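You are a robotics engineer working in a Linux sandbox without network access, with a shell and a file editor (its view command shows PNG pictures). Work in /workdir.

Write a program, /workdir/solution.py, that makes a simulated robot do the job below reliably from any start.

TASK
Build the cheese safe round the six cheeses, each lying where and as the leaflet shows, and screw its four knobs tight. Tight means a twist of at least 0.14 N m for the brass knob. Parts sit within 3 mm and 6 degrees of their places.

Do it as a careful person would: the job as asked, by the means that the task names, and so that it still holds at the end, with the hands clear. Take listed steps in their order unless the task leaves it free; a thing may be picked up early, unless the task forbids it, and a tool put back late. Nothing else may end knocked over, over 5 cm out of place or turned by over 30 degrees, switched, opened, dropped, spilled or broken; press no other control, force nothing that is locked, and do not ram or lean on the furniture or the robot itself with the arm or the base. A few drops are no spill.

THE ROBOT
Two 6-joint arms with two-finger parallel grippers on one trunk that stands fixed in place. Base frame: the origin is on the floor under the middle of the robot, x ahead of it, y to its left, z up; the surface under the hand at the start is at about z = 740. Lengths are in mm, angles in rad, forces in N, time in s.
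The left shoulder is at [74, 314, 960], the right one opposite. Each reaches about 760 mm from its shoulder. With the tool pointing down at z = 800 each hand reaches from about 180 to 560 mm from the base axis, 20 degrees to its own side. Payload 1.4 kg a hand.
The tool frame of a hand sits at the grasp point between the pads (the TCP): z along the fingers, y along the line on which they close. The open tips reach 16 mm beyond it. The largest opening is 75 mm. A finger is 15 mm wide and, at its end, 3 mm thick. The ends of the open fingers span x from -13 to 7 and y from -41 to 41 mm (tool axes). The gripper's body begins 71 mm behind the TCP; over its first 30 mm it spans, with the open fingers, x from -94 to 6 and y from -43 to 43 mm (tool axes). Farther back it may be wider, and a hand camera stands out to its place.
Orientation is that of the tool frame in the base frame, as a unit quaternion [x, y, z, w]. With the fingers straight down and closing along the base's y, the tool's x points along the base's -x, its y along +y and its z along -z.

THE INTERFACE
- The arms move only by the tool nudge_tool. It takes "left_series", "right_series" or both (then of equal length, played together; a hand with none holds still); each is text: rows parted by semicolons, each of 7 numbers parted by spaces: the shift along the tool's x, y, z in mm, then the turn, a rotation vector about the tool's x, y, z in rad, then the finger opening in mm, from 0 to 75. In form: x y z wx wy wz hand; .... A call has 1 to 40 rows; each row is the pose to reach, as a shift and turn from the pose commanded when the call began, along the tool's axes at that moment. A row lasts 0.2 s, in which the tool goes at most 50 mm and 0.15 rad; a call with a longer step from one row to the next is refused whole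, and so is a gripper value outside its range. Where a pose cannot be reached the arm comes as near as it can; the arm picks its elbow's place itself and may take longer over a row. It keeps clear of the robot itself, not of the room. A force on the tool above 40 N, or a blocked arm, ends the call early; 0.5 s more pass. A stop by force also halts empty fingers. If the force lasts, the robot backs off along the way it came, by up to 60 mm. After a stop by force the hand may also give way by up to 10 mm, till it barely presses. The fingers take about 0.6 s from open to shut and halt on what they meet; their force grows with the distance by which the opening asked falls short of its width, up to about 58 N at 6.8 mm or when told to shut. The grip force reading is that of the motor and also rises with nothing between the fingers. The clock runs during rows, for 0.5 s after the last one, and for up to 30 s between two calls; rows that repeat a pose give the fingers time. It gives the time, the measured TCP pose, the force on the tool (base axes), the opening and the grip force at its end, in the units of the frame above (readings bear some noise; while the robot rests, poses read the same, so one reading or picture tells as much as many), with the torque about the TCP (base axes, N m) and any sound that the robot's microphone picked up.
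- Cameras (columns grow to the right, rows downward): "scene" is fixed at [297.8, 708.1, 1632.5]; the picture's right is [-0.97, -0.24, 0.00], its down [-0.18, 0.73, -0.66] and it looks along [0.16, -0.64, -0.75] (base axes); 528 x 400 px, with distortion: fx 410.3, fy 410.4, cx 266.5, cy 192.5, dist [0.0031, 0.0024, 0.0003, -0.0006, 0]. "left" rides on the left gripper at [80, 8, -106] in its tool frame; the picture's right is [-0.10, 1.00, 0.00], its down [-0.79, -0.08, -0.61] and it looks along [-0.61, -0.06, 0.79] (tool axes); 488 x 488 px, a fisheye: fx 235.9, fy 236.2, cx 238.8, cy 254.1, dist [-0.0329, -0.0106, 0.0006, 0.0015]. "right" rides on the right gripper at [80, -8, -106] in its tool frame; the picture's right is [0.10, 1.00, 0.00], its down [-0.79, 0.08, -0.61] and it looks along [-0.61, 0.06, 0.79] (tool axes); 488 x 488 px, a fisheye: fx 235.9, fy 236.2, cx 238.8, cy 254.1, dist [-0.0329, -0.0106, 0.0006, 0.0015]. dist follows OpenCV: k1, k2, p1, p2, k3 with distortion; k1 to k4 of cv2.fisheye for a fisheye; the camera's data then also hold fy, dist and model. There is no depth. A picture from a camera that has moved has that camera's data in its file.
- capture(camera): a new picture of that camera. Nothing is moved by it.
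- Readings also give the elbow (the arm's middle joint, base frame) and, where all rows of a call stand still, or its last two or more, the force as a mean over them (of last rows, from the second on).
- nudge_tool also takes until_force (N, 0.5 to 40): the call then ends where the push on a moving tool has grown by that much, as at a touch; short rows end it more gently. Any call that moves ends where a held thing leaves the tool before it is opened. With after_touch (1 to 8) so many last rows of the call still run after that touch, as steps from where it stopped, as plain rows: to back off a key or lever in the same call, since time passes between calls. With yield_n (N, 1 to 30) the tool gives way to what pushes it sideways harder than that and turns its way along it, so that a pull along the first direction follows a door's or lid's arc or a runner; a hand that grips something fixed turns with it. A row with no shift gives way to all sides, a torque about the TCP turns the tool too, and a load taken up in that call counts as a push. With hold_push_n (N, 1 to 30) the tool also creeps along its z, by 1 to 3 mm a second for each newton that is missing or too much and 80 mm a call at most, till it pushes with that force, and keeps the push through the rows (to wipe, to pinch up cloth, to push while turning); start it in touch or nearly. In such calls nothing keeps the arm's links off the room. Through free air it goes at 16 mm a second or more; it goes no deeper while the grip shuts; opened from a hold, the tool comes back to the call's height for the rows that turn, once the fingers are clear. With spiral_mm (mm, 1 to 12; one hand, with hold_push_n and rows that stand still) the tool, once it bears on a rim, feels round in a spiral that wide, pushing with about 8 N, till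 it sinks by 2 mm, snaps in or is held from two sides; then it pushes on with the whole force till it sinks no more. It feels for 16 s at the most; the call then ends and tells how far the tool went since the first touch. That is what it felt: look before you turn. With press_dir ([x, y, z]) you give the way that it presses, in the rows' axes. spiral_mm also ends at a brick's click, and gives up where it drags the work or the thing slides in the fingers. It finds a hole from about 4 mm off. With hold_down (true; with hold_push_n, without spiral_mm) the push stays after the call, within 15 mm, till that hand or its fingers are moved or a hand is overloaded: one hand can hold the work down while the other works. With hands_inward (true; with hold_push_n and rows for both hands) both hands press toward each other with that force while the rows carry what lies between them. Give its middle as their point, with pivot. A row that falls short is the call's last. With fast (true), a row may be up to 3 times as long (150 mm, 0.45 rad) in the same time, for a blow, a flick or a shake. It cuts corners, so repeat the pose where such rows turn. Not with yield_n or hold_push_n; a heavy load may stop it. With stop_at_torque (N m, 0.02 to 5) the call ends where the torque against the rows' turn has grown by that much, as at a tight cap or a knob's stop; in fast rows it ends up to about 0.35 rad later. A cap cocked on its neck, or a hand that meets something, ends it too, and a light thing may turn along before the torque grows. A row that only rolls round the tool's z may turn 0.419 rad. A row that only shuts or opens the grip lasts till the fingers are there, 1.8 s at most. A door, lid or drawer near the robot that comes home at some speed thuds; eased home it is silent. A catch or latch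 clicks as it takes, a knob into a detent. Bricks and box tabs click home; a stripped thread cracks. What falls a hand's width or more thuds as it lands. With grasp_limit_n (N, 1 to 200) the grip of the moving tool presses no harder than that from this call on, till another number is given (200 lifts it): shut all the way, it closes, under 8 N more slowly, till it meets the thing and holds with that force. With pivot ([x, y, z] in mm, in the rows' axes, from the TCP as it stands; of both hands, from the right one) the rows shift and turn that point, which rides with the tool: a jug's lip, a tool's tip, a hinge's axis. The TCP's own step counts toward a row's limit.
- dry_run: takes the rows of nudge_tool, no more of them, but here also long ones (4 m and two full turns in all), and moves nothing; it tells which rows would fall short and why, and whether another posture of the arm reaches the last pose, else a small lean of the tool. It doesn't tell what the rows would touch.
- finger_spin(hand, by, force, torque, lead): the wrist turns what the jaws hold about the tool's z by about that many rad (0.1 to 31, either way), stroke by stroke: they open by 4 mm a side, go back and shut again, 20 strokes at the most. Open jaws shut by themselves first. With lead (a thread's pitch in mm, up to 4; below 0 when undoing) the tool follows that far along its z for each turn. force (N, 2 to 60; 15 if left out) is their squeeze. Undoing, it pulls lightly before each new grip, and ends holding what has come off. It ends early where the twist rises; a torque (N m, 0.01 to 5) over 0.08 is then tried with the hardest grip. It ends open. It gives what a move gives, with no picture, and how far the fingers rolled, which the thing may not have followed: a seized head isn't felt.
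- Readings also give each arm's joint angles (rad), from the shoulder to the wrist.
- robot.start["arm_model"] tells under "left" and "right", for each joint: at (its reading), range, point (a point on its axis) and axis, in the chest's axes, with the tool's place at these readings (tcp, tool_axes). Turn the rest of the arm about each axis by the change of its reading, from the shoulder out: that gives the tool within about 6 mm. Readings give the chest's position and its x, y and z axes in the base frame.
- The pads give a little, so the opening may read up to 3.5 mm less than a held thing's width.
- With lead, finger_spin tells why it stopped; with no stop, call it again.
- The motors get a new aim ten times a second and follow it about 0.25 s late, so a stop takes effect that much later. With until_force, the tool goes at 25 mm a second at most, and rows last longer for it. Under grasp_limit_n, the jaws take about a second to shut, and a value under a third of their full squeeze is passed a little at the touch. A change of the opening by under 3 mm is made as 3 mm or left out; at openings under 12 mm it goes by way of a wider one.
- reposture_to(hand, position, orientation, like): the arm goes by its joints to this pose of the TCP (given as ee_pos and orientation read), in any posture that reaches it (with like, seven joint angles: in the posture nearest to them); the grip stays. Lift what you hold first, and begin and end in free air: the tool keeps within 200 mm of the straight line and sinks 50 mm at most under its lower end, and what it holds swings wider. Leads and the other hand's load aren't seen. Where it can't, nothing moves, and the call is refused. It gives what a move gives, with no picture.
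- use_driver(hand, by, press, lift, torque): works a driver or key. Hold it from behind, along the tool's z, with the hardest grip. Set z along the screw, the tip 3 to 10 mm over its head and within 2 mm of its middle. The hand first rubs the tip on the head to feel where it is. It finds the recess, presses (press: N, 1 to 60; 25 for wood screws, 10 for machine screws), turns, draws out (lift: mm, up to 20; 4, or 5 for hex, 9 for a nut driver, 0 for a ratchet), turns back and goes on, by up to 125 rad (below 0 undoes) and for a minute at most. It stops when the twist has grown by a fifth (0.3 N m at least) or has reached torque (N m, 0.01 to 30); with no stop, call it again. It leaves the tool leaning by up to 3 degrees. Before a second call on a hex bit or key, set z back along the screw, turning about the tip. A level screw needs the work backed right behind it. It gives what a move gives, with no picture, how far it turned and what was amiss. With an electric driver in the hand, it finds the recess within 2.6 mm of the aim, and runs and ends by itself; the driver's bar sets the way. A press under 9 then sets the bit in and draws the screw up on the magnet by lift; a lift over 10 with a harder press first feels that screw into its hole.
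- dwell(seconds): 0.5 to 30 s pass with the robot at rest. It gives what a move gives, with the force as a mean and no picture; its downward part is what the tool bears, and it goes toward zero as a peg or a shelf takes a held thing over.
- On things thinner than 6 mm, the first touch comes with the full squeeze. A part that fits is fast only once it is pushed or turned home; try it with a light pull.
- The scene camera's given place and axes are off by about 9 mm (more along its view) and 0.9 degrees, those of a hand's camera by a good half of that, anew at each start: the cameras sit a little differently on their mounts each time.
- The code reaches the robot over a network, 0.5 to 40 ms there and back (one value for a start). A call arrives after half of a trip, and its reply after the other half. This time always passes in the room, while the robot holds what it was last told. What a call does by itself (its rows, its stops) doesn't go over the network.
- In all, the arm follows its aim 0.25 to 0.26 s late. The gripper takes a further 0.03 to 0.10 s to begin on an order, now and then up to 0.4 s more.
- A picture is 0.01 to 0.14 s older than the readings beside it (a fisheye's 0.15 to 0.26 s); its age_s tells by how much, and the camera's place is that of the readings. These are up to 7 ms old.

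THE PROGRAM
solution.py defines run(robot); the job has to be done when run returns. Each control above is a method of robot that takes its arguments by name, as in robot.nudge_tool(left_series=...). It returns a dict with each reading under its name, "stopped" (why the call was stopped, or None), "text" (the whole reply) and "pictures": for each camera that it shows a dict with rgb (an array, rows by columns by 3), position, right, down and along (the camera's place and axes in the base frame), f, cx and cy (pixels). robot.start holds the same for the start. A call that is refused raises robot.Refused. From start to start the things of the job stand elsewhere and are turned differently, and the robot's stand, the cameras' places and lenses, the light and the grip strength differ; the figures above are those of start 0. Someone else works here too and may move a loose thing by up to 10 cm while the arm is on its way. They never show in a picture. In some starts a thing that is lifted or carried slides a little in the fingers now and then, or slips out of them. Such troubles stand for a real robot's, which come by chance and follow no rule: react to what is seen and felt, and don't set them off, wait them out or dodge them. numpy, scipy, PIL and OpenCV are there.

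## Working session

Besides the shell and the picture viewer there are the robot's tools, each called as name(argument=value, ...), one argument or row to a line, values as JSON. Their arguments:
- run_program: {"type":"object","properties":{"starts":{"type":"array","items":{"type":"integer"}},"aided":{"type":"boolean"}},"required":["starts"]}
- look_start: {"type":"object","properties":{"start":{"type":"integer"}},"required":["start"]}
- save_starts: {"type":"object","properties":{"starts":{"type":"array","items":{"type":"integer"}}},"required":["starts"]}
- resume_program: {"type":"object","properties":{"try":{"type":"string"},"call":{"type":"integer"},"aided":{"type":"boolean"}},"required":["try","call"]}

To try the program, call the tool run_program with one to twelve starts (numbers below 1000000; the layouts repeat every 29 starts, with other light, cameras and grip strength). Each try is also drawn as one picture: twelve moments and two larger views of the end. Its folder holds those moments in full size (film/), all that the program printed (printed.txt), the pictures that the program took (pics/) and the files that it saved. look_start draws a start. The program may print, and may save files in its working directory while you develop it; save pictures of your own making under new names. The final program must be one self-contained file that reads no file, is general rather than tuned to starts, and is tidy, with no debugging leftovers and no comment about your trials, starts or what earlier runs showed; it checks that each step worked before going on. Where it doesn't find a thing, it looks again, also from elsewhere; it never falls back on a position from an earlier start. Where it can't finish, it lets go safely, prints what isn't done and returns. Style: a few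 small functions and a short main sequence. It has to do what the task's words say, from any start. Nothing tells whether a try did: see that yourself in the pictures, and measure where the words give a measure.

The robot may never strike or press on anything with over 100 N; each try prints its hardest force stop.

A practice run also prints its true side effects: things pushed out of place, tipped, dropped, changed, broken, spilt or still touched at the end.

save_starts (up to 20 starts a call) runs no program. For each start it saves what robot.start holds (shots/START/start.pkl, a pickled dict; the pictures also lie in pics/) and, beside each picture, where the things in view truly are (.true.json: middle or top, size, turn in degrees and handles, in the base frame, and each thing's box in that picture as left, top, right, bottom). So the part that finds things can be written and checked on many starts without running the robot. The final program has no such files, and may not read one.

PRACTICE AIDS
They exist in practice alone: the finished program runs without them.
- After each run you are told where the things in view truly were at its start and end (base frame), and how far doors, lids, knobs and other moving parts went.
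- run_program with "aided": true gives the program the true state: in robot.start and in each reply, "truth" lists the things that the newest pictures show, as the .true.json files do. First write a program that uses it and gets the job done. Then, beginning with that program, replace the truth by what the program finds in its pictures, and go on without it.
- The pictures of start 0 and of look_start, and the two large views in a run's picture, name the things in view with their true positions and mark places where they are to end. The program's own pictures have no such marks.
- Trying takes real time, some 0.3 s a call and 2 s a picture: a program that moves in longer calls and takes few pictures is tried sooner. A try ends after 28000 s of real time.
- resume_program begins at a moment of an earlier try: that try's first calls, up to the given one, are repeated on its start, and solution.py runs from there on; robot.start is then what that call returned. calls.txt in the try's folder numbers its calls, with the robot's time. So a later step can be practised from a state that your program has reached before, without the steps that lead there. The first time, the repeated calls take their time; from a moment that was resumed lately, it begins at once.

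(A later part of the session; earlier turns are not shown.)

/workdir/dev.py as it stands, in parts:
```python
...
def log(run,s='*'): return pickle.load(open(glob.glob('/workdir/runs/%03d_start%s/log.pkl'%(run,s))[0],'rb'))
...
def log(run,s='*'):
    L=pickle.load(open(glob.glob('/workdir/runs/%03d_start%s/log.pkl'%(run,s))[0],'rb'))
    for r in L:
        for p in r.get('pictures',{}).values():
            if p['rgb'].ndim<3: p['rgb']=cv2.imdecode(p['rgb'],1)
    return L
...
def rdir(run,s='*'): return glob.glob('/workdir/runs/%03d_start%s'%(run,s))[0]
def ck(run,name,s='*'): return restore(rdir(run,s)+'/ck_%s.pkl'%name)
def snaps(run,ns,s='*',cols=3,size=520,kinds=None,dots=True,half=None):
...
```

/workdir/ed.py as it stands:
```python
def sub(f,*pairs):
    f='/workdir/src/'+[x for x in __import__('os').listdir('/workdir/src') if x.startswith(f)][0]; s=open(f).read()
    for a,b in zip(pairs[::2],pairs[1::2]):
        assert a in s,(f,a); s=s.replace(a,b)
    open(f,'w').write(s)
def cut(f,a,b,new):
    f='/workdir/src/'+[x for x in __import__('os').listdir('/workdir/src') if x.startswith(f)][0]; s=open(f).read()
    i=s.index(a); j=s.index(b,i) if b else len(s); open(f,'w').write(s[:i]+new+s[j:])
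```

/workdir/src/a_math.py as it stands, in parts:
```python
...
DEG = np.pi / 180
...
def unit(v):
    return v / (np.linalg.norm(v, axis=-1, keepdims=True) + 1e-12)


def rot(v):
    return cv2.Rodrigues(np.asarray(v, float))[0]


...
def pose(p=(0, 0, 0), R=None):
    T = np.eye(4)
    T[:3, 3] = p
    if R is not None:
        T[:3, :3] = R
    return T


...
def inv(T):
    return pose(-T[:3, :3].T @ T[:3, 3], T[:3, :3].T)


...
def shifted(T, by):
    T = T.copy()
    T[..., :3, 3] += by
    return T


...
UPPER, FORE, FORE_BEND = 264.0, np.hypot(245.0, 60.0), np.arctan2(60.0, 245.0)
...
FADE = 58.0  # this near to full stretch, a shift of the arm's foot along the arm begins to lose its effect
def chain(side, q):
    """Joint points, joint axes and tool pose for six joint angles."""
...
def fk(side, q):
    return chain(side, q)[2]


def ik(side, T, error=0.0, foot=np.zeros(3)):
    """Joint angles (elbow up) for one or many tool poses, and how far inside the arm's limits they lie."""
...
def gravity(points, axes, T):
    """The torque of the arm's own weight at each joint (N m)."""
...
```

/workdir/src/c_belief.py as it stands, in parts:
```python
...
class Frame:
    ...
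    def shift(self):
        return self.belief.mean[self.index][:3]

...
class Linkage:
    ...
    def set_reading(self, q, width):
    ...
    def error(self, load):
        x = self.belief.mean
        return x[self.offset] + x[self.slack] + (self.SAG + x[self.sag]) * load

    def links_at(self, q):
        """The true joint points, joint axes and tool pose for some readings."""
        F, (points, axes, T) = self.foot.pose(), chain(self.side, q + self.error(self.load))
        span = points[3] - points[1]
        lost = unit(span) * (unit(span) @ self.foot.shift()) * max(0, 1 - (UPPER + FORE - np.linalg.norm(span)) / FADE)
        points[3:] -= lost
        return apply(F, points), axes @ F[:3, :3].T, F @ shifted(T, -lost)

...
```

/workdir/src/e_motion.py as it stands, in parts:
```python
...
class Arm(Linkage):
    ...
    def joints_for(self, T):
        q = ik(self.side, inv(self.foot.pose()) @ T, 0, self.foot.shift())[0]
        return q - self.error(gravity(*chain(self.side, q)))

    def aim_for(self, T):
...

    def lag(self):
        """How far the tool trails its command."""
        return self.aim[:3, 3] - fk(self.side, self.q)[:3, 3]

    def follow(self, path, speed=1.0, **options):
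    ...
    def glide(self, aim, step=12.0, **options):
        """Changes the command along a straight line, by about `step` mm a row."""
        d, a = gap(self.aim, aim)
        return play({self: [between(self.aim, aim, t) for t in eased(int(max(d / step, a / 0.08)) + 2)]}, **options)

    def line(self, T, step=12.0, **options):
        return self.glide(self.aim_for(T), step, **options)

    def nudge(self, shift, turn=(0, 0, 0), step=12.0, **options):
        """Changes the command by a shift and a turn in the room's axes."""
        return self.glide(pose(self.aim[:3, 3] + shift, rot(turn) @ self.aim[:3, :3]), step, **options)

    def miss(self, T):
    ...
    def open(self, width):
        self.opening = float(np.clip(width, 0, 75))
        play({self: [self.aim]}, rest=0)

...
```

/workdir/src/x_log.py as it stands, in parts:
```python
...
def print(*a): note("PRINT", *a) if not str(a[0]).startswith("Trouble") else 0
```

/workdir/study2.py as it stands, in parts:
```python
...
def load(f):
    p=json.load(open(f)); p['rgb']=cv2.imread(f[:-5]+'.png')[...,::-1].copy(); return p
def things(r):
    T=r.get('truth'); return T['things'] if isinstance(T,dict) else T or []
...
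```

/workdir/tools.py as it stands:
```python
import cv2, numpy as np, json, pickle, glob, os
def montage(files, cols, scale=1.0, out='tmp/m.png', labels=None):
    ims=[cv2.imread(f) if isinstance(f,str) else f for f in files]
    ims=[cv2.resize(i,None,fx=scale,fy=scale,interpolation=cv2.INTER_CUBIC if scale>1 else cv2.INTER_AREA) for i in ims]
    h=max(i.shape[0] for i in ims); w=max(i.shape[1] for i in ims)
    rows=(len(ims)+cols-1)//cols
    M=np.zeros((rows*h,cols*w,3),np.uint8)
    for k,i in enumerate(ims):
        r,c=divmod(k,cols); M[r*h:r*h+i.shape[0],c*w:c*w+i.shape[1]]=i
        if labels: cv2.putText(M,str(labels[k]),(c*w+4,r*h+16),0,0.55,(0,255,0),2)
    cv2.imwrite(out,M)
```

```bash
cd /workdir && cat runs/033_start0/notes.txt | sed -n 1,400p | grep -v "  see" | cut -c1-170 | tail -130
```

```text
[ 310   532]   at grasp [-1.1 -0.8  0.2 -0.2 -0.  -0.1] lag [-0.7  -0.5   0.09]
[ 311   534]   grip 45.4 7.2
[ 314   537]   in hand [ 0.93  0.4  -0.48 -0.82  0.56 -0.43] lag [ 0.18 -0.44  1.44] 45.4 7.2
[ 325   552]   over [ 0.1 -0.4  2.2  0.2 -0.  -0.2]
[ 326   553]   down [ 1.   0.3 -0.5  0.2 -0.2 -0.1] lag [ 0.69 -0.55 -1.03]
[ 329   556]   left at [ 1.   0.8 -0.  -0.   0.  -0.8]
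[ 329   556] PICK square 2.99 right 18 tilt 40.0 [533.   -3.3] -> [531.7  -5.1 819.8  -0.    0.3  25.1]
[ 331   557]   moved [ 0.1 -0.  -0.2  0.  -0.  -0.2]
[ 335   562]   at grasp [ 0.  -0.1  0.9  0.  -0.1 -0.1] lag [-0.08 -0.44  0.98]
[ 336   565]   grip 45.4 6.8
[ 339   568]   in hand [ 1.02  0.28 -1.12 -0.49 -0.1  -0.25] lag [ 0.15 -0.53  1.81] 45.4 7.1
[ 349   579]   over [ 0.3 -0.3  2.8 -0.1 -0.   0. ]
[ 350   581]   down [-0.   0.1  1.7 -0.1  0.   0.2] lag [ 1.81  0.84 -0.13]
[ 353   583]   left at [ 0.9 -1.6 -0.1  0.1 -0.  -0.9]
[ 353   583] CHECKPOINT square
[ 353   583] PICK post 11.01 left 18 tilt 60.0 [483.9 220.3] -> [606.5 -53.  763.5   0.2   0.3 115.1]
[ 355   595] !! None ['left hand out of reach, approached as far as the arm can: row 24 (row 24: joint 4 at its end (1 is at the shoulder); short by 9.0 mm and 0.052 rad)
[ 355   595] TROUBLE a pose was out of reach
[ 355   595] PICK post 2.65 left 36 tilt 40.0 [483.9 220.3] -> [ 425.4 -137.7  764.6   -0.     0.3   25.1]
[ 357   602]   moved [-1.2  1.2  0.2  0.1 -0.  -0.1]
[ 360   607]   at grasp [0.4 0.3 0.3 0.2 0.  0.1] lag [-0.93 -0.74 -0.41]
[ 361   608]   grip 25.6 34.8
[ 364   612]   in hand [-2.15 -0.11  0.72 -0.41  0.27  0.54] lag [0.51 0.27 2.1 ] 25.6 34.5
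[ 366   617]   over [-4.1 -3.2 29.7  0.3 -0.   0.4]
[ 371   624]   try 0 0 [-0.  -0.8 18.6 -0.3 -0.2 -0.2]
[ 373   626]    -> [ 0.6 -0.8 13.3 -0.4 -0.2 -0.2] [-0.67 -0.64 -1.03]
[ 377   631]   try 0 0 [-1.   0.7 17.9  0.   0.2  0.2]
[ 379   633]    -> [-0.3  0.1  9.9 -0.2  0.2  0.1] [-0.65 -1.23 -0.34]
[ 385   640]   home [-0.1 -0.5  0.1 -0.1  0.2  0.2] [-0.65 -0.27 -2.75]
[ 388   644]   left at [-0.1 -0.4 -0.   0.3  0.1  0.9]
[ 388   644] PICK post 2.53 left 15 tilt 30.0 [482.2 168.8] -> [ 543.1   82.7  763.6   -0.4   -0.1 -155. ]
[ 390   648]   moved [ 0.7 -1.1  0.5 -0.1  0.1  0.5]
[ 393   653]   at grasp [ 0.6  0.2  0.3 -0.1  0.  -0.1] lag [-0.97 -0.42 -0.48]
[ 394   655]   grip 25.6 35.2
[ 397   659]   in hand [-1.23 -0.    0.37  0.09  0.09 -0.04] lag [-0.63  0.06  1.58] 25.6 34.6
[ 399   665]   over [-6.1 -7.7 28.4 -0.3 -0.5 -0.5]
[ 404   671]   try 0 0 [-0.6  0.4 17.5  0.1 -0.   0.1]
[ 406   673]    -> [-0.4  0.3 11.1 -0.  -0.1  0.1] [-0.27 -0.29 -1.64]
[ 411   679]   home [-0.3 -0.1  0.2 -0.   0.   0.3] [-0.46 -0.79 -3.07]
[ 414   683]   left at [-0.6 -0.1 -0.  -0.1 -0.1  1.1]
[ 414   683] PICK post 1.74 left 3 tilt 10.0 [483.9 320.2] -> [362.1  -1.9 764.7  -0.2   0.2 -65. ]
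[ 416   687]   moved [ 0.  -0.9 -0.3 -0.1  0.2 -0.5]
[ 418   691]   at grasp [ 0.2 -0.6  0.3  0.1 -0.1 -0.2] lag [-1.18 -0.03 -1.48]
[ 419   692]   grip 25.6 38.6
[ 422   696]   in hand [-1.21 -0.04 -2.14  0.31 -0.59  0.29] lag [ 0.18 -0.15  2.04] 25.6 38.3
[ 424   705]   over [-6.4 -5.6 31.8  0.3  0.2  0.5]
[ 428   711]   try 0 0 [ 0.4  0.1 17.5  0.2 -0.1 -0.2]
[ 430   712]    -> [ 1.2  0.3  8.7  0.2 -0.  -0. ] [-0.42 -0.38 -0.12]
[ 436   719]   home [ 1.   0.4 -0.3  0.2  0.1  0. ] [-0.32 -0.62 -3.41]
[ 439   724]   left at [ 0.5  0.3  0.  -0.1  0.2 -0.1]
[ 439   724] PICK post 4.73 left 34 tilt 20.0 [484.4 270. ] -> [363. 164. 755.   0.   0. 150.]
[ 441   728]   moved [-0.3  0.1  0.2  0.  -0.1 -0.2]
[ 445   734]   at grasp [-0.3 -0.8  0.4 -0.  -0.1  0.2] lag [-1.55  0.53  0.86]
[ 446   736]   grip 25.6 34.8
[ 449   739]   in hand [ 0.2  -0.04  1.43 -0.04 -0.13  0.62] lag [-0.05  0.38  2.06] 25.6 35.0
[ 455   750]   over [-0.2 -0.5  2.2 -0.2  0.   0.1]
[ 456   751]   down [-0.2 -1.4  0.6 -0.1 -0.1  0.2] lag [-0.45 -0.11 -2.05]
[ 459   754]   left at [-0.2  0.5  0.1  0.1 -0.   0. ]
[ 459   754] PICK post 2.82 right 36 tilt 40.0 [363.7 164.6] -> [606.9 -53.2 763.8   0.1   0.3 115. ]
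[ 462   765]   moved [-0.3  0.5  0.1  0.  -0.1  0. ]
[ 465   770]   at grasp [-0.7  0.2 -0.2 -0.  -0.1 -0.2] lag [ 0.47 -0.18 -0.63]
[ 466   771]   grip 25.6 34.9
[ 469   775]   in hand [ 0.03  0.07 -0.56  0.01  0.3   0.24] lag [ 1.15 -0.36  3.72] 25.6 35.1
[ 471   780]   over [-5.  -3.3 29.4  0.4 -0.3 -1.2]
[ 476   786]   try 0 0 [-2.1 -2.4 20.3 -0.4  0.4  0.1]
[ 478   788]    -> [-2.3 -3.1 19.7  2.8  0.3 -0.6] [-11.54   0.3  -14.27]
[ 482   794]   try 0 0 [ 0.7  1.7 18.   0.4 -0.3 -0.1]
[ 484   796]    -> [-0.4  1.8 16.8  1.  -0.3 -0.5] [-10.24  -1.05 -13.36]
[ 488   800]   try 1.3 0.0 [ 0.5  2.4 16.9  0.6 -0.   0.1]
[ 490   802]    -> [-0.9  2.6 16.9  5.   0.5  0.1] [ -8.45  -1.08 -12.05]
[ 494   808]   try 0.65 1.13 [ 4.3  4.2 14.8  1.1 -0.4 -0.2]
[ 496   810]    -> [ 0.9  2.6 12.4  0.7  0.6  0.1] [-1.14 -0.11 -2.55]
[ 500   815]   try -0.65 1.13 [ 0.8  0.8 17.  -0.2 -0.1 -0. ]
[ 502   817]    -> [ 0.6 -2.5 14.3 -0.2 -0.8 -0.6] [-0.46  0.01 -3.8 ]
[ 506   822]   try -1.3 0.0 [ 0.7  1.3 19.8  0.  -0.3 -0.1]
[ 508   824]    -> [ 0.7 -0.1 13.9 -0.1 -0.4  0.2] [ 0.76  0.59 -1.25]
[ 512   828]   try -0.65 -1.13 [-0.2  1.3 18.1  0.   0.1  0.2]
[ 514   830]    -> [-0.7 -0.7 11.6 -0.3  0.1  0.4] [ 0.96 -0.41  0.13]
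[ 518   835]   try 0.65 -1.13 [-0.6  0.8 17.3  0.1 -0.2  0. ]
[ 520   837]    -> [-0.6 -1.1 10.8  0.  -0.2  0. ] [1.07 0.36 0.25]
[ 525   842]   home [-0.4 -1.4  0.3 -0.3 -0.2  0.1] [-0.59 -0.6  -2.83]
[ 528   845]   left at [-0.2 -0.9 -0.4  0.5 -0.1  0.9]
[ 528   845] CHECKPOINT post
[ 528   845] PICK short 5.95 left 64 tilt 50.73 [564.5 242.6] -> [574.5  14.4 763.6  -0.2   0.2 -65.3]
[ 531   856]   moved [ 2.6 -1.8  0.2  0.4 -0.1 -0.3]
[ 534   861]   at grasp [-0.3 -0.3  0.  -0.1 -0.2 -0. ] lag [-0.4  -0.07  0.09]
[ 535   862]   grip 9.4 3.1
[ 538   866]   in hand [ 3.84 -0.03  3.73 -0.68  0.71  0.44] lag [-0.41 -0.77  1.17] 7.4 33.5
[ 540   871]   over [ -7.1   0.8 128.9  -0.8   3.6   2.9]
[ 545   878]   try 0 0 [  0.2  -0.4 112.5   0.3   0.1  -0.4]
[ 547   880]    -> [  3.2  -1.4 108.7   0.4  -0.7  -1.2] [ -3.7    3.32 -11.18]
[ 551   885]   try 0 0 [  0.7  -0.1 112.5   0.1  -0.1   0.1]
[ 553   887]    -> [  7.7   1.4 115.4   0.8 -12.2  -0.2] [ 0.95 -0.96 -0.27]
[ 557   893]   try 1.3 0.0 [  1.2   0.3 111.9  -0.1  -0.2   0. ]
[ 559   895]    -> [ -1.9   0.5 103.1  -0.4   0.3   0.1] [ 0.03 -0.9   0.01]
[ 561   898]   home [11.2  6.4 81.   2.  -2.5 -1.1] [ -6.21   4.47 -10.98]
[ 561   898] trouble the short sticks on its way down
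[ 565   905]   over [ -1.    0.4 126.3   0.2   0.3   0.5]
[ 570   911]   try 0 0 [  1.2   0.7 114.3   0.3  -0.1  -0.1]
[ 572   913]    -> [  0.2   0.2 105.7   0.2   0.1  -0.2] [ 0.06 -0.58 -0.52]
[ 574   916]   home [10.5  6.2 80.9  1.9 -2.2 -0.6] [-5.93  3.08 -8.24]
[ 574   916] trouble the short sticks on its way down
[ 576   922] TROUBLE the short sticks on its way down
[ 582   934] !! stopped in row 4 (left hand): the force on the tool passed its limit at 44 N (the readings are from after the stop); the commanded pose is now the measure
[ 582   934] TROUBLE stopped in row 4 (left hand): the force on the tool passed its limit at 44 N (the readings are from after the stop); the commanded pose is now the me
[ 587   941] !! stopped in row 4 (left hand): the force on the tool passed its limit at 46 N (the readings are from after the stop); the commanded pose is now the measure
[ 587   941] TROUBLE stopped in row 4 (left hand): the force on the tool passed its limit at 46 N (the readings are from after the stop); the commanded pose is now the me
[ 593   951] !! stopped in row 4 (left hand): the force on the tool passed its limit at 44 N (the readings are from after the stop); the commanded pose is now the measure
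[ 593   951] TROUBLE stopped in row 4 (left hand): the force on the tool passed its limit at 44 N (the readings are from after the stop); the commanded pose is now the me
[ 598   960] !! stopped in row 4 (left hand): the force on the tool passed its limit at 46 N (the readings are from after the stop); the commanded pose is now the measure
[ 598   960] TROUBLE stopped in row 4 (left hand): the force on the tool passed its limit at 46 N (the readings are from after the stop); the commanded pose is now the me
[ 604   971] !! stopped in row 4 (left hand): the force on the tool passed its limit at 42 N (the readings are from after the stop); the commanded pose is now the measure
[ 604   971] TROUBLE stopped in row 4 (left hand): the force on the tool passed its limit at 42 N (the readings are from after the stop); the commanded pose is now the me
[ 604   971] NOT DONE a step failed time and again
[ 604   971] CHECKPOINT failed
[ 612   982]   over [11.8 -4.  16.4 -1.  -3.1 -0.2]
[ 613   984]   down [13.3 -4.5 15.5 -1.1 -3.7 -0.1] lag [-29.65   1.04 -62.19]
[ 614   984] !! stopped in row 1 (left hand): the force on the tool passed its limit at 57 N (the readings are from after the stop); the commanded pose is now the measure
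[ 614   984] final shelf [  -0.5   -0.1   23.9   -0.1    0.2 -179.9]
[ 614   984] final pyramid [-1.8 -0.6 24.3 -0.  -0.1 90.3]
[ 614   984] final white [-50.7   0.7  24.3  -0.2  -0.3 -31.2]
[ 614   984] final yellow [52.8 -1.5 23.9  0.   0.  -0.6]
[ 614   984] final heart [-52.3   1.1  80.2   0.1  -0.    0.1]
[ 614   984] final log [ 0.   2.3 79.7  0.2  0.1  0.3]
[ 614   984] final square [53.  -1.6 80.3  0.1 -0.4 -0.4]
[ 614   984] final post [ 102.    75.4   24.8   -3.    -1.8 -179.3]
[ 614   984] final post [-100.2  -75.5   23.6    0.4    0.1    1.1]
[ 614   984] final post [100.5 -75.4  23.7   0.2  -0.1  90. ]
[ 614   984] final post [-99.8  74.5  24.    0.    0.2 -90.1]
[ 614   984] real time 1321.93 cpu 106.6 MB 453
```

```bash
cd /workdir && cat > z.py <<'E'
from ed import *
sub('c_','''        span = points[3] - points[1]
        lost = unit(span) * (unit(span) @ self.foot.shift()) * max(0, 1 - (UPPER + FORE - np.linalg.norm(span)) / FADE)
        points[3:] -= lost
''','''        lost = self.lost(points)
        points[3:] -= lost
''','''    def links_at(self, q):''','''    def lost(self, points):
        """The part of the foot's shift that doesn't reach the tool, with the joints at these points."""
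        return self.foot.shift() * max(0, 1 - (UPPER + FORE - np.linalg.norm(points[3] - points[1])) / FADE)

    def links_at(self, q):''')
sub('e_','''        q = ik(self.side, inv(self.foot.pose()) @ T, 0, self.foot.shift())[0]
''','''        T = inv(self.foot.pose()) @ T
        q = ik(self.side, shifted(T, self.lost(chain(self.side, ik(self.side, T, 0, self.foot.shift())[0])[0])))[0]
''')
E
python z.py; cat > z.py <<'E'
from dev import *
D=pickle.load(open('tmp/meas.pkl','rb'))
for s,h in ((13,'left'),(0,'right'),(13,'right'),(0,'left')):
    job=ck(33,'survey',s); arm=job.left if h=='left' else job.right
    print(s,h,'c',arm.foot.shift(),'off',job.belief.mean[arm.offset]/DEG)
    for o in [o for o in D[s] if o[0]==h]:
        arm.set_reading(o[2],20); T=arm.pose(); p=chain(arm.side,o[2])[0]
        print(s,o[1],(o[2][2]/DEG).round(),'spare',round(UPPER+FORE-np.linalg.norm(p[3]-p[1])),(o[3]-arm.camera.pose())[:3,3].round(1),np.abs(arm.joints_for(T)-arm.q).max().round(4))
E
python z.py 2>&1 | tail -70
```

```text
13 left c [ 25.79   4.8  -11.67] off [-0.43 -0.06 -1.44  9.32 -1.02  1.22]
13 68 53.0 spare 30 [-2.  -3.6 -5.5] 0.0016
13 70 45.0 spare 20 [-2.6 -6.9 -6.6] 0.0016
13 81 44.0 spare 18 [-1.7 -4.2 -7.5] 0.0015
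13 102 91.0 spare 114 [ 6.7  3.8 -0.4] 0.0016
13 104 80.0 spare 84 [-0.8  0.1 -0.4] 0.0016
13 106 79.0 spare 82 [-2.2  0.3 -0. ] 0.0016
13 117 79.0 spare 80 [-1.9  1.1  0.4] 0.0016
13 128 78.0 spare 79 [-2.1  0.8 -0.1] 0.0016
13 139 78.0 spare 79 [-2.3  0.8  0.2] 0.0016
13 150 78.0 spare 79 [-2.1  0.5 -0. ] 0.0016
13 161 78.0 spare 79 [-2.   0.6  0.2] 0.0016
13 172 79.0 spare 82 [-1.6  0.7 -0. ] 0.0016
13 183 79.0 spare 81 [-2.   0.5  0. ] 0.0016
13 194 78.0 spare 80 [-2.1  0.6  0.1] 0.0016
13 205 79.0 spare 81 [-2.2  0.3  0.4] 0.0016
13 216 77.0 spare 77 [-2.9  0.4 -0.1] 0.0016
13 227 78.0 spare 80 [-2.1  0.6  0.3] 0.0016
13 238 77.0 spare 78 [-2.4  0.2  0.2] 0.0016
13 249 79.0 spare 80 [-2.2  0.5  0.1] 0.0016
13 260 79.0 spare 80 [-3.2  1.   0.2] 0.0016
13 283 127.0 spare 233 [ 2.7  0.5 -0.3] 0.0015
13 291 127.0 spare 234 [ 3.7  1.6 -0.6] 0.0015
13 293 75.0 spare 73 [ 1.9  0.8 -1.5] 0.0016
13 298 77.0 spare 76 [-0.3 -0.2 -1.2] 0.0016
13 306 76.0 spare 75 [-0.  -1.2 -1.9] 0.0016
13 318 105.0 spare 155 [ 7.6  2.3 -1.8] 0.0014
0 right c [-34.74   0.02   3.72] off [ 0.49 -0.04 -0.45 -6.44  0.63 -2.05]
0 29 91.0 spare 112 [ 7.  -2.3 -0.7] 0.0007
0 35 90.0 spare 111 [ 6.6 -3.  -0.8] 0.0007
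0 69 96.0 spare 128 [ 6.3 -1.6 -0.1] 0.0006
0 76 96.0 spare 126 [ 6.1 -3.8 -0.1] 0.0006
0 98 59.0 spare 39 [ 3.1 -3.8 -4. ] 0.0008
0 121 79.0 spare 81 [ 8.5 -2.3 -2. ] 0.0006
0 136 112.0 spare 177 [ 8.1 -2.9 -1.7] 0.0007
0 148 77.0 spare 77 [ 8.2 -3.6 -1.8] 0.0006
0 159 77.0 spare 77 [ 7.9 -3.2 -2.9] 0.0006
0 183 100.0 spare 140 [ 8.2 -3.  -1.9] 0.0006
13 right c [-4.79 -7.11  3.79] off [ 0.62  0.06 -0.1  -0.62 -0.55  2.77]
13 48 104.0 spare 151 [ 4.8 -3.  -2.8] 0.0
13 54 101.0 spare 144 [ 4.5 -2.7 -3.4] 0.0
13 87 56.0 spare 35 [ 3.6 -7.4  0.4] 0.0001
13 89 70.0 spare 61 [ 6.1 -5.2 -2.2] 0.0
13 268 93.0 spare 120 [ 3.1 -1.6 -1.6] 0.0
13 334 143.0 spare 294 [ 3.6 -1.  -0.9] 0.0
13 341 142.0 spare 293 [ 3.7 -1.4 -1.6] 0.0
0 left c [-20.46  -2.46   1.77] off [ 0.36  0.33 -0.45 -2.73  1.73 -1.48]
0 49 71.0 spare 63 [ 8.2 -0.1 -2.5] 0.0003
0 55 70.0 spare 61 [ 7.3  0.2 -2.9] 0.0003
0 90 61.0 spare 43 [ 1.3 -0.4  0.2] 0.0002
0 111 84.0 spare 95 [ 8.5  0.3 -2.3] 0.0004
0 113 78.0 spare 78 [ 7.9 -1.4 -1.9] 0.0004
0 133 110.0 spare 173 [ 7.6 -1.5 -2.5] 0.0003
```

```bash
cd /workdir && cat > z.py <<'E'
from ed import *
sub('e_','''        return q - self.error(gravity(*chain(self.side, q)))
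''','''        return q - self.error(gravity(*chain(self.side, q - self.error(self.load))))
''','''        """How far the tool trails its command."""
        return self.aim[:3, 3] - fk(self.side, self.q)[:3, 3]
''','''        """How far the tool trails its command."""
        return (self.commanded() - self.pose())[:3, 3]
''','''    def lag(self):''','''    def commanded(self):
        """The true pose that the command stands for."""
        return self.links_at(ik(self.side, self.aim)[0])[2]

    def lag(self):''','''        return self.glide(pose(self.aim[:3, 3] + shift, rot(turn) @ self.aim[:3, :3]), step, **options)
''','''        T = self.commanded()
        return self.line(pose(T[:3, 3] + shift, rot(turn) @ T[:3, :3]), step, **options)
''')
E
python z.py; sed -n '/CHECKPOINT post/,/57[0-9] /p' runs/033_start0/notes.txt | cut -c1-250; python - <<'E' 2>&1 | tail
from dev import *
snaps(33,[530,538,540,542,547,553,559,561,574],s=0,kinds=('short','post'),size=500)
E
```

```text
[ 528   845] CHECKPOINT post
[ 528   845] PICK short 5.95 left 64 tilt 50.73 [564.5 242.6] -> [574.5  14.4 763.6  -0.2   0.2 -65.3]
[ 531   856]   see left short 0.73/74 panel rack 0.79/127 long 0.82/130 short 0.77/129 long 0.82/85 finger+ 0.78/65 finger- 0.78/65 
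[ 531   856]   moved [ 2.6 -1.8  0.2  0.4 -0.1 -0.3]
[ 534   861]   at grasp [-0.3 -0.3  0.  -0.1 -0.2 -0. ] lag [-0.4  -0.07  0.09]
[ 535   862]   grip 9.4 3.1
[ 538   866]   see left short 0.78/112 finger+ 0.75/56 finger- 0.81/45 WIDE 0.63
[ 538   866]   in hand [ 3.84 -0.03  3.73 -0.68  0.71  0.44] lag [-0.41 -0.77  1.17] 7.4 33.5
[ 540   871]   see left short 0.79/100 base 0.46/27 shelf 0.62/116 pyramid 0.09/11 yellow 0.39/20 heart 0.60/53 log 0.52/66 square 0.56/97 post 0.39/45 post 0.61/105 post 0.80/43 finger+ 0.82/56 finger- 0.82/36 WIDE 0.47
[ 540   871]   over [ -7.1   0.8 128.9  -0.8   3.6   2.9]
[ 542   873]   see left short 0.76/93 base 0.51/22 shelf 0.66/84 pyramid 0.11/6 heart 0.58/49 log 0.56/58 square 0.77/75 post 0.73/28 post 0.65/103 post 0.62/60 finger+ 0.80/56 finger- 0.68/25 WIDE 0.54
[ 545   878]   try 0 0 [  0.2  -0.4 112.5   0.3   0.1  -0.4]
[ 547   880]   see left short 0.41/90 base 0.63/16 shelf 0.62/36 heart 0.59/35 log 0.60/47 square 0.54/93 post 0.25/37 post 0.63/93 post 0.71/62 finger+ 0.70/56 finger- 0.29/25 
[ 547   880]    -> [  3.2  -1.4 108.7   0.4  -0.7  -1.2] [ -3.7    3.32 -11.18]
[ 551   885]   try 0 0 [  0.7  -0.1 112.5   0.1  -0.1   0.1]
[ 553   887]   see left short 0.57/87 base 0.23/18 shelf 0.59/44 heart 0.55/34 log 0.60/49 square 0.55/92 post 0.23/49 post 0.66/94 post 0.77/42 finger+ 0.72/56 finger- 0.30/22 WIDE 0.45
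[ 553   887]    -> [  7.7   1.4 115.4   0.8 -12.2  -0.2] [ 0.95 -0.96 -0.27]
[ 557   893]   try 1.3 0.0 [  1.2   0.3 111.9  -0.1  -0.2   0. ]
[ 559   895]   see left short 0.51/85 base 0.54/32 shelf 0.56/101 pyramid 0.09/9 yellow 0.48/16 heart 0.64/60 log 0.59/73 square 0.45/96 post 0.25/53 post 0.63/96 post 0.74/45 finger+ 0.75/56 finger- 0.39/21 
[ 559   895]    -> [ -1.9   0.5 103.1  -0.4   0.3   0.1] [ 0.03 -0.9   0.01]
[ 561   898]   see left short 0.52/72 base 0.60/10 shelf 0.55/65 yellow 0.35/10 heart 0.67/32 log 0.65/56 square 0.51/85 post 0.18/56 post 0.64/88 post 0.69/41 finger+ 0.75/56 finger- 0.37/21 
[ 561   898]   home [11.2  6.4 81.   2.  -2.5 -1.1] [ -6.21   4.47 -10.98]
[ 561   898] trouble the short sticks on its way down
[ 565   905]   see left short 0.45/93 base 0.56/23 shelf 0.53/103 pyramid 0.11/6 heart 0.60/43 log 0.55/58 square 0.53/96 post 0.21/30 post 0.66/101 post 0.80/44 finger+ 0.73/56 finger- 0.40/21 yellow 0.51/8 
[ 565   905]   over [ -1.    0.4 126.3   0.2   0.3   0.5]
[ 567   907]   see left short 0.48/90 base 0.51/24 shelf 0.56/96 pyramid 0.08/9 yellow 0.53/18 heart 0.61/52 log 0.59/67 square 0.48/96 post 0.20/48 post 0.64/97 post 0.78/48 finger+ 0.74/56 finger- 0.42/20 
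[ 570   911]   try 0 0 [  1.2   0.7 114.3   0.3  -0.1  -0.1]
Traceback (most recent call last):
  File "<stdin>", line 2, in <module>
  File "/workdir/dev.py", line 80, in snaps
    j,rows=pickle.load(open(rdir(run,s)+'/snaps/%04d.pkl'%n,'rb')); im=(255*(cv2.imdecode(j,1)/255.)**.7).astype(np.uint8)
                       ~~~~^^^^^^^^^^^^^^^^^^^^^^^^^^^^^^^^^^^^^^
FileNotFoundError: [Errno 2] No such file or directory: '/workdir/runs/033_start0/snaps/0530.pkl'
```

View /workdir/tmp/m.png

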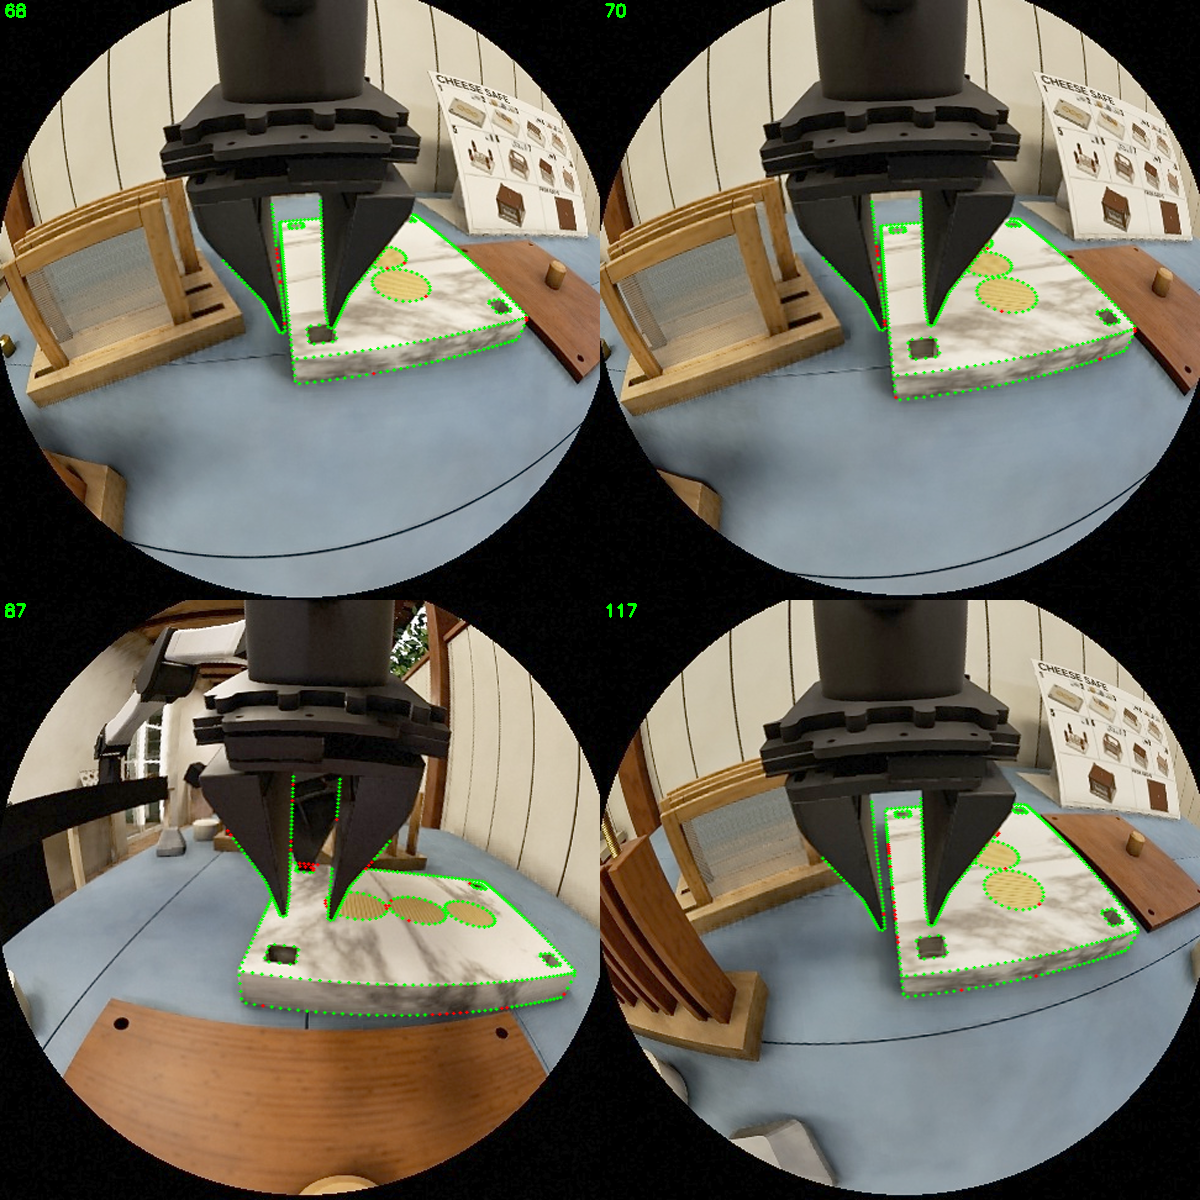

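```bash
cd /workdir && python - <<'E' 2>&1 | tail
from dev import *
snaps(33,[531,538,540,542,547,553,559,561,574],s=0,kinds=('short','post'),size=500)
E
```

```text
(no output)
```

View /workdir/tmp/m.png

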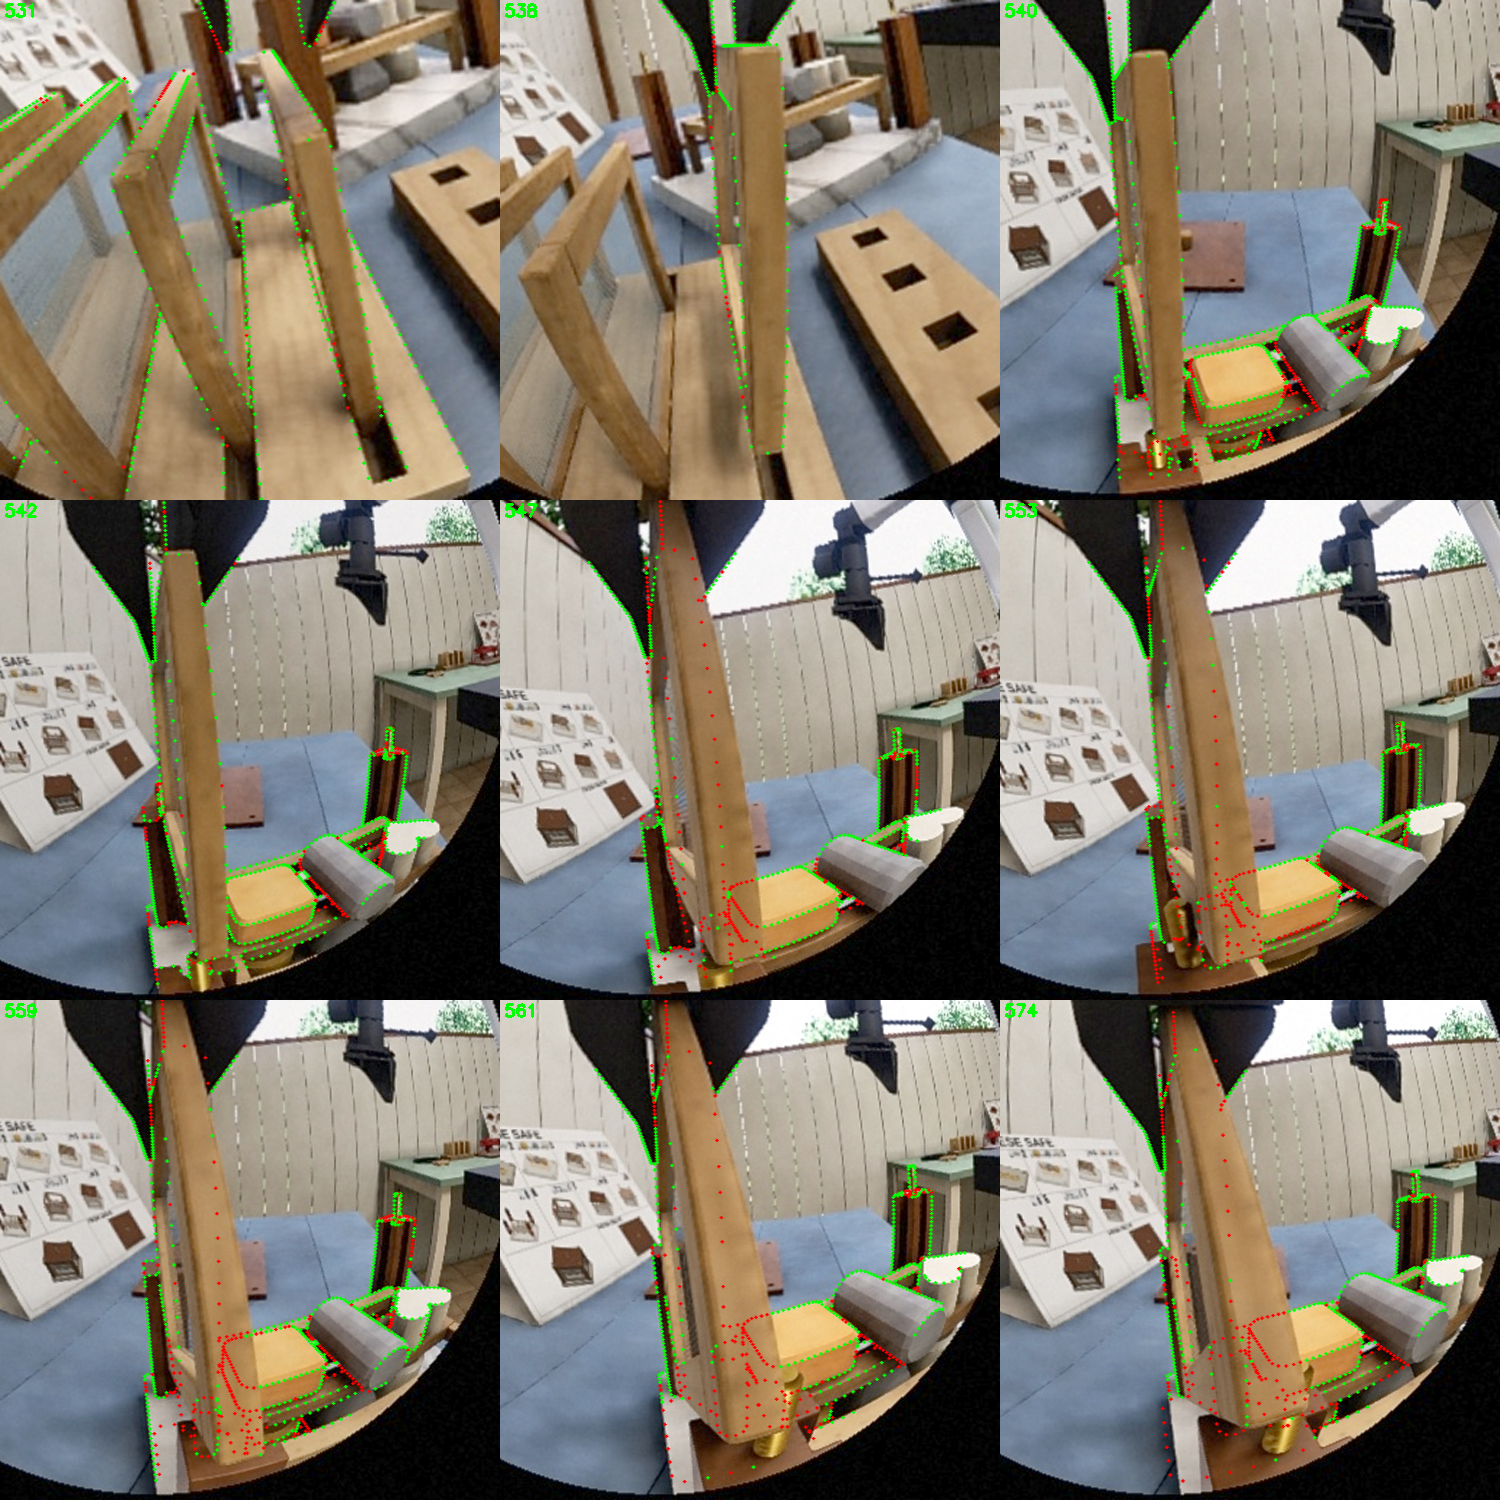

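```bash
cd /workdir && python - <<'E' 2>&1 | tail -60
from dev import *
from study2 import things
L=log(33,0)
for r in L:
    if r['n'] in (531,538,540,542,547):
        for t in things(r):
            if ('short' in t['name']) or ('post' in t['name'] and r['n'] in(542,547)) or ('base' in t['name'] and r['n']==542): print(r['n'],{k:v for k,v in t.items() if k not in('box','handles')})
ims=[]
for n in (538,540,542):
    j,rows=pickle.load(open(rdir(33,0)+'/snaps/%04d.pkl'%n,'rb')); im=cv2.imdecode(j,1)[::-1,::-1][100:,150:400]; ims.append(cv2.resize(im,None,fx=2,fy=2,interpolation=cv2.INTER_CUBIC))
cv2.imwrite('tmp/m.png',np.hstack(ims))
E
```

```text
531 {'name': 'short gauze panel', 'centre': [573.0, 240.0, 800.0], 'size': [134.0, 8.0, 108.0], 'yaw': -90.0, 'tilt': 0, 'foot_top_z': [746.0, 854.0]}
531 {'name': 'short gauze panel', 'centre': [611.0, 240.0, 800.0], 'size': [134.0, 8.0, 108.0], 'yaw': -90.0, 'tilt': 0, 'foot_top_z': [746.0, 854.0]}
538 {'name': 'short gauze panel', 'centre': [563.0, 249.0, 838.0], 'size': [134.0, 8.0, 108.0], 'yaw': -90.0, 'tilt': 10, 'foot_top_z': [784.0, 892.0]}
538 {'name': 'short gauze panel', 'centre': [611.0, 240.0, 800.0], 'size': [134.0, 8.0, 108.0], 'yaw': -90.0, 'tilt': 0, 'foot_top_z': [746.0, 854.0]}
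540 {'name': 'short gauze panel', 'centre': [586.0, 21.0, 945.0], 'size': [134.0, 8.0, 108.0], 'yaw': -64.0, 'tilt': 5, 'foot_top_z': [885.0, 1005.0]}
540 {'name': 'short gauze panel', 'centre': [611.0, 240.0, 800.0], 'size': [134.0, 8.0, 108.0], 'yaw': -90.0, 'tilt': 0, 'foot_top_z': [746.0, 854.0]}
542 {'name': 'marble base', 'centre': [493.0, -29.0, 752.0], 'size': [240.0, 190.0, 24.0], 'yaw': -155.0, 'tilt': 0, 'foot_top_z': [740.0, 764.0]}
542 {'name': 'grooved post', 'centre': [371.0, -3.0, 822.0], 'size': [26.0, 26.0, 147.0], 'yaw': -65.0, 'tilt': 0, 'foot_top_z': [749.0, 896.0]}
542 {'name': 'grooved post', 'centre': [615.0, -56.0, 822.0], 'size': [26.0, 26.0, 147.0], 'yaw': 115.0, 'tilt': 0, 'foot_top_z': [749.0, 896.0]}
542 {'name': 'grooved post', 'centre': [433.0, -139.0, 822.0], 'size': [26.0, 26.0, 147.0], 'yaw': 26.0, 'tilt': 0, 'foot_top_z': [749.0, 896.0]}
542 {'name': 'grooved post', 'centre': [555.0, 82.0, 823.0], 'size': [26.0, 26.0, 147.0], 'yaw': -156.0, 'tilt': 2, 'foot_top_z': [749.0, 897.0]}
542 {'name': 'short gauze panel', 'centre': [580.0, 17.0, 940.0], 'size': [134.0, 8.0, 108.0], 'yaw': -67.0, 'tilt': 9, 'foot_top_z': [876.0, 1004.0]}
542 {'name': 'short gauze panel', 'centre': [611.0, 240.0, 800.0], 'size': [134.0, 8.0, 108.0], 'yaw': -90.0, 'tilt': 0, 'foot_top_z': [746.0, 854.0]}
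547 {'name': 'grooved post', 'centre': [371.0, -3.0, 822.0], 'size': [26.0, 26.0, 147.0], 'yaw': -65.0, 'tilt': 0, 'foot_top_z': [749.0, 896.0]}
547 {'name': 'grooved post', 'centre': [615.0, -56.0, 822.0], 'size': [26.0, 26.0, 147.0], 'yaw': 115.0, 'tilt': 0, 'foot_top_z': [749.0, 896.0]}
547 {'name': 'grooved post', 'centre': [433.0, -139.0, 822.0], 'size': [26.0, 26.0, 147.0], 'yaw': 26.0, 'tilt': 0, 'foot_top_z': [749.0, 896.0]}
547 {'name': 'grooved post', 'centre': [553.0, 90.0, 824.0], 'size': [26.0, 26.0, 147.0], 'yaw': -156.0, 'tilt': 8, 'foot_top_z': [749.0, 899.0]}
547 {'name': 'short gauze panel', 'centre': [578.0, 27.0, 930.0], 'size': [134.0, 8.0, 108.0], 'yaw': -68.0, 'tilt': 18, 'foot_top_z': [858.0, 1002.0]}
547 {'name': 'short gauze panel', 'centre': [611.0, 240.0, 800.0], 'size': [134.0, 8.0, 108.0], 'yaw': -90.0, 'tilt': 0, 'foot_top_z': [746.0, 854.0]}
```

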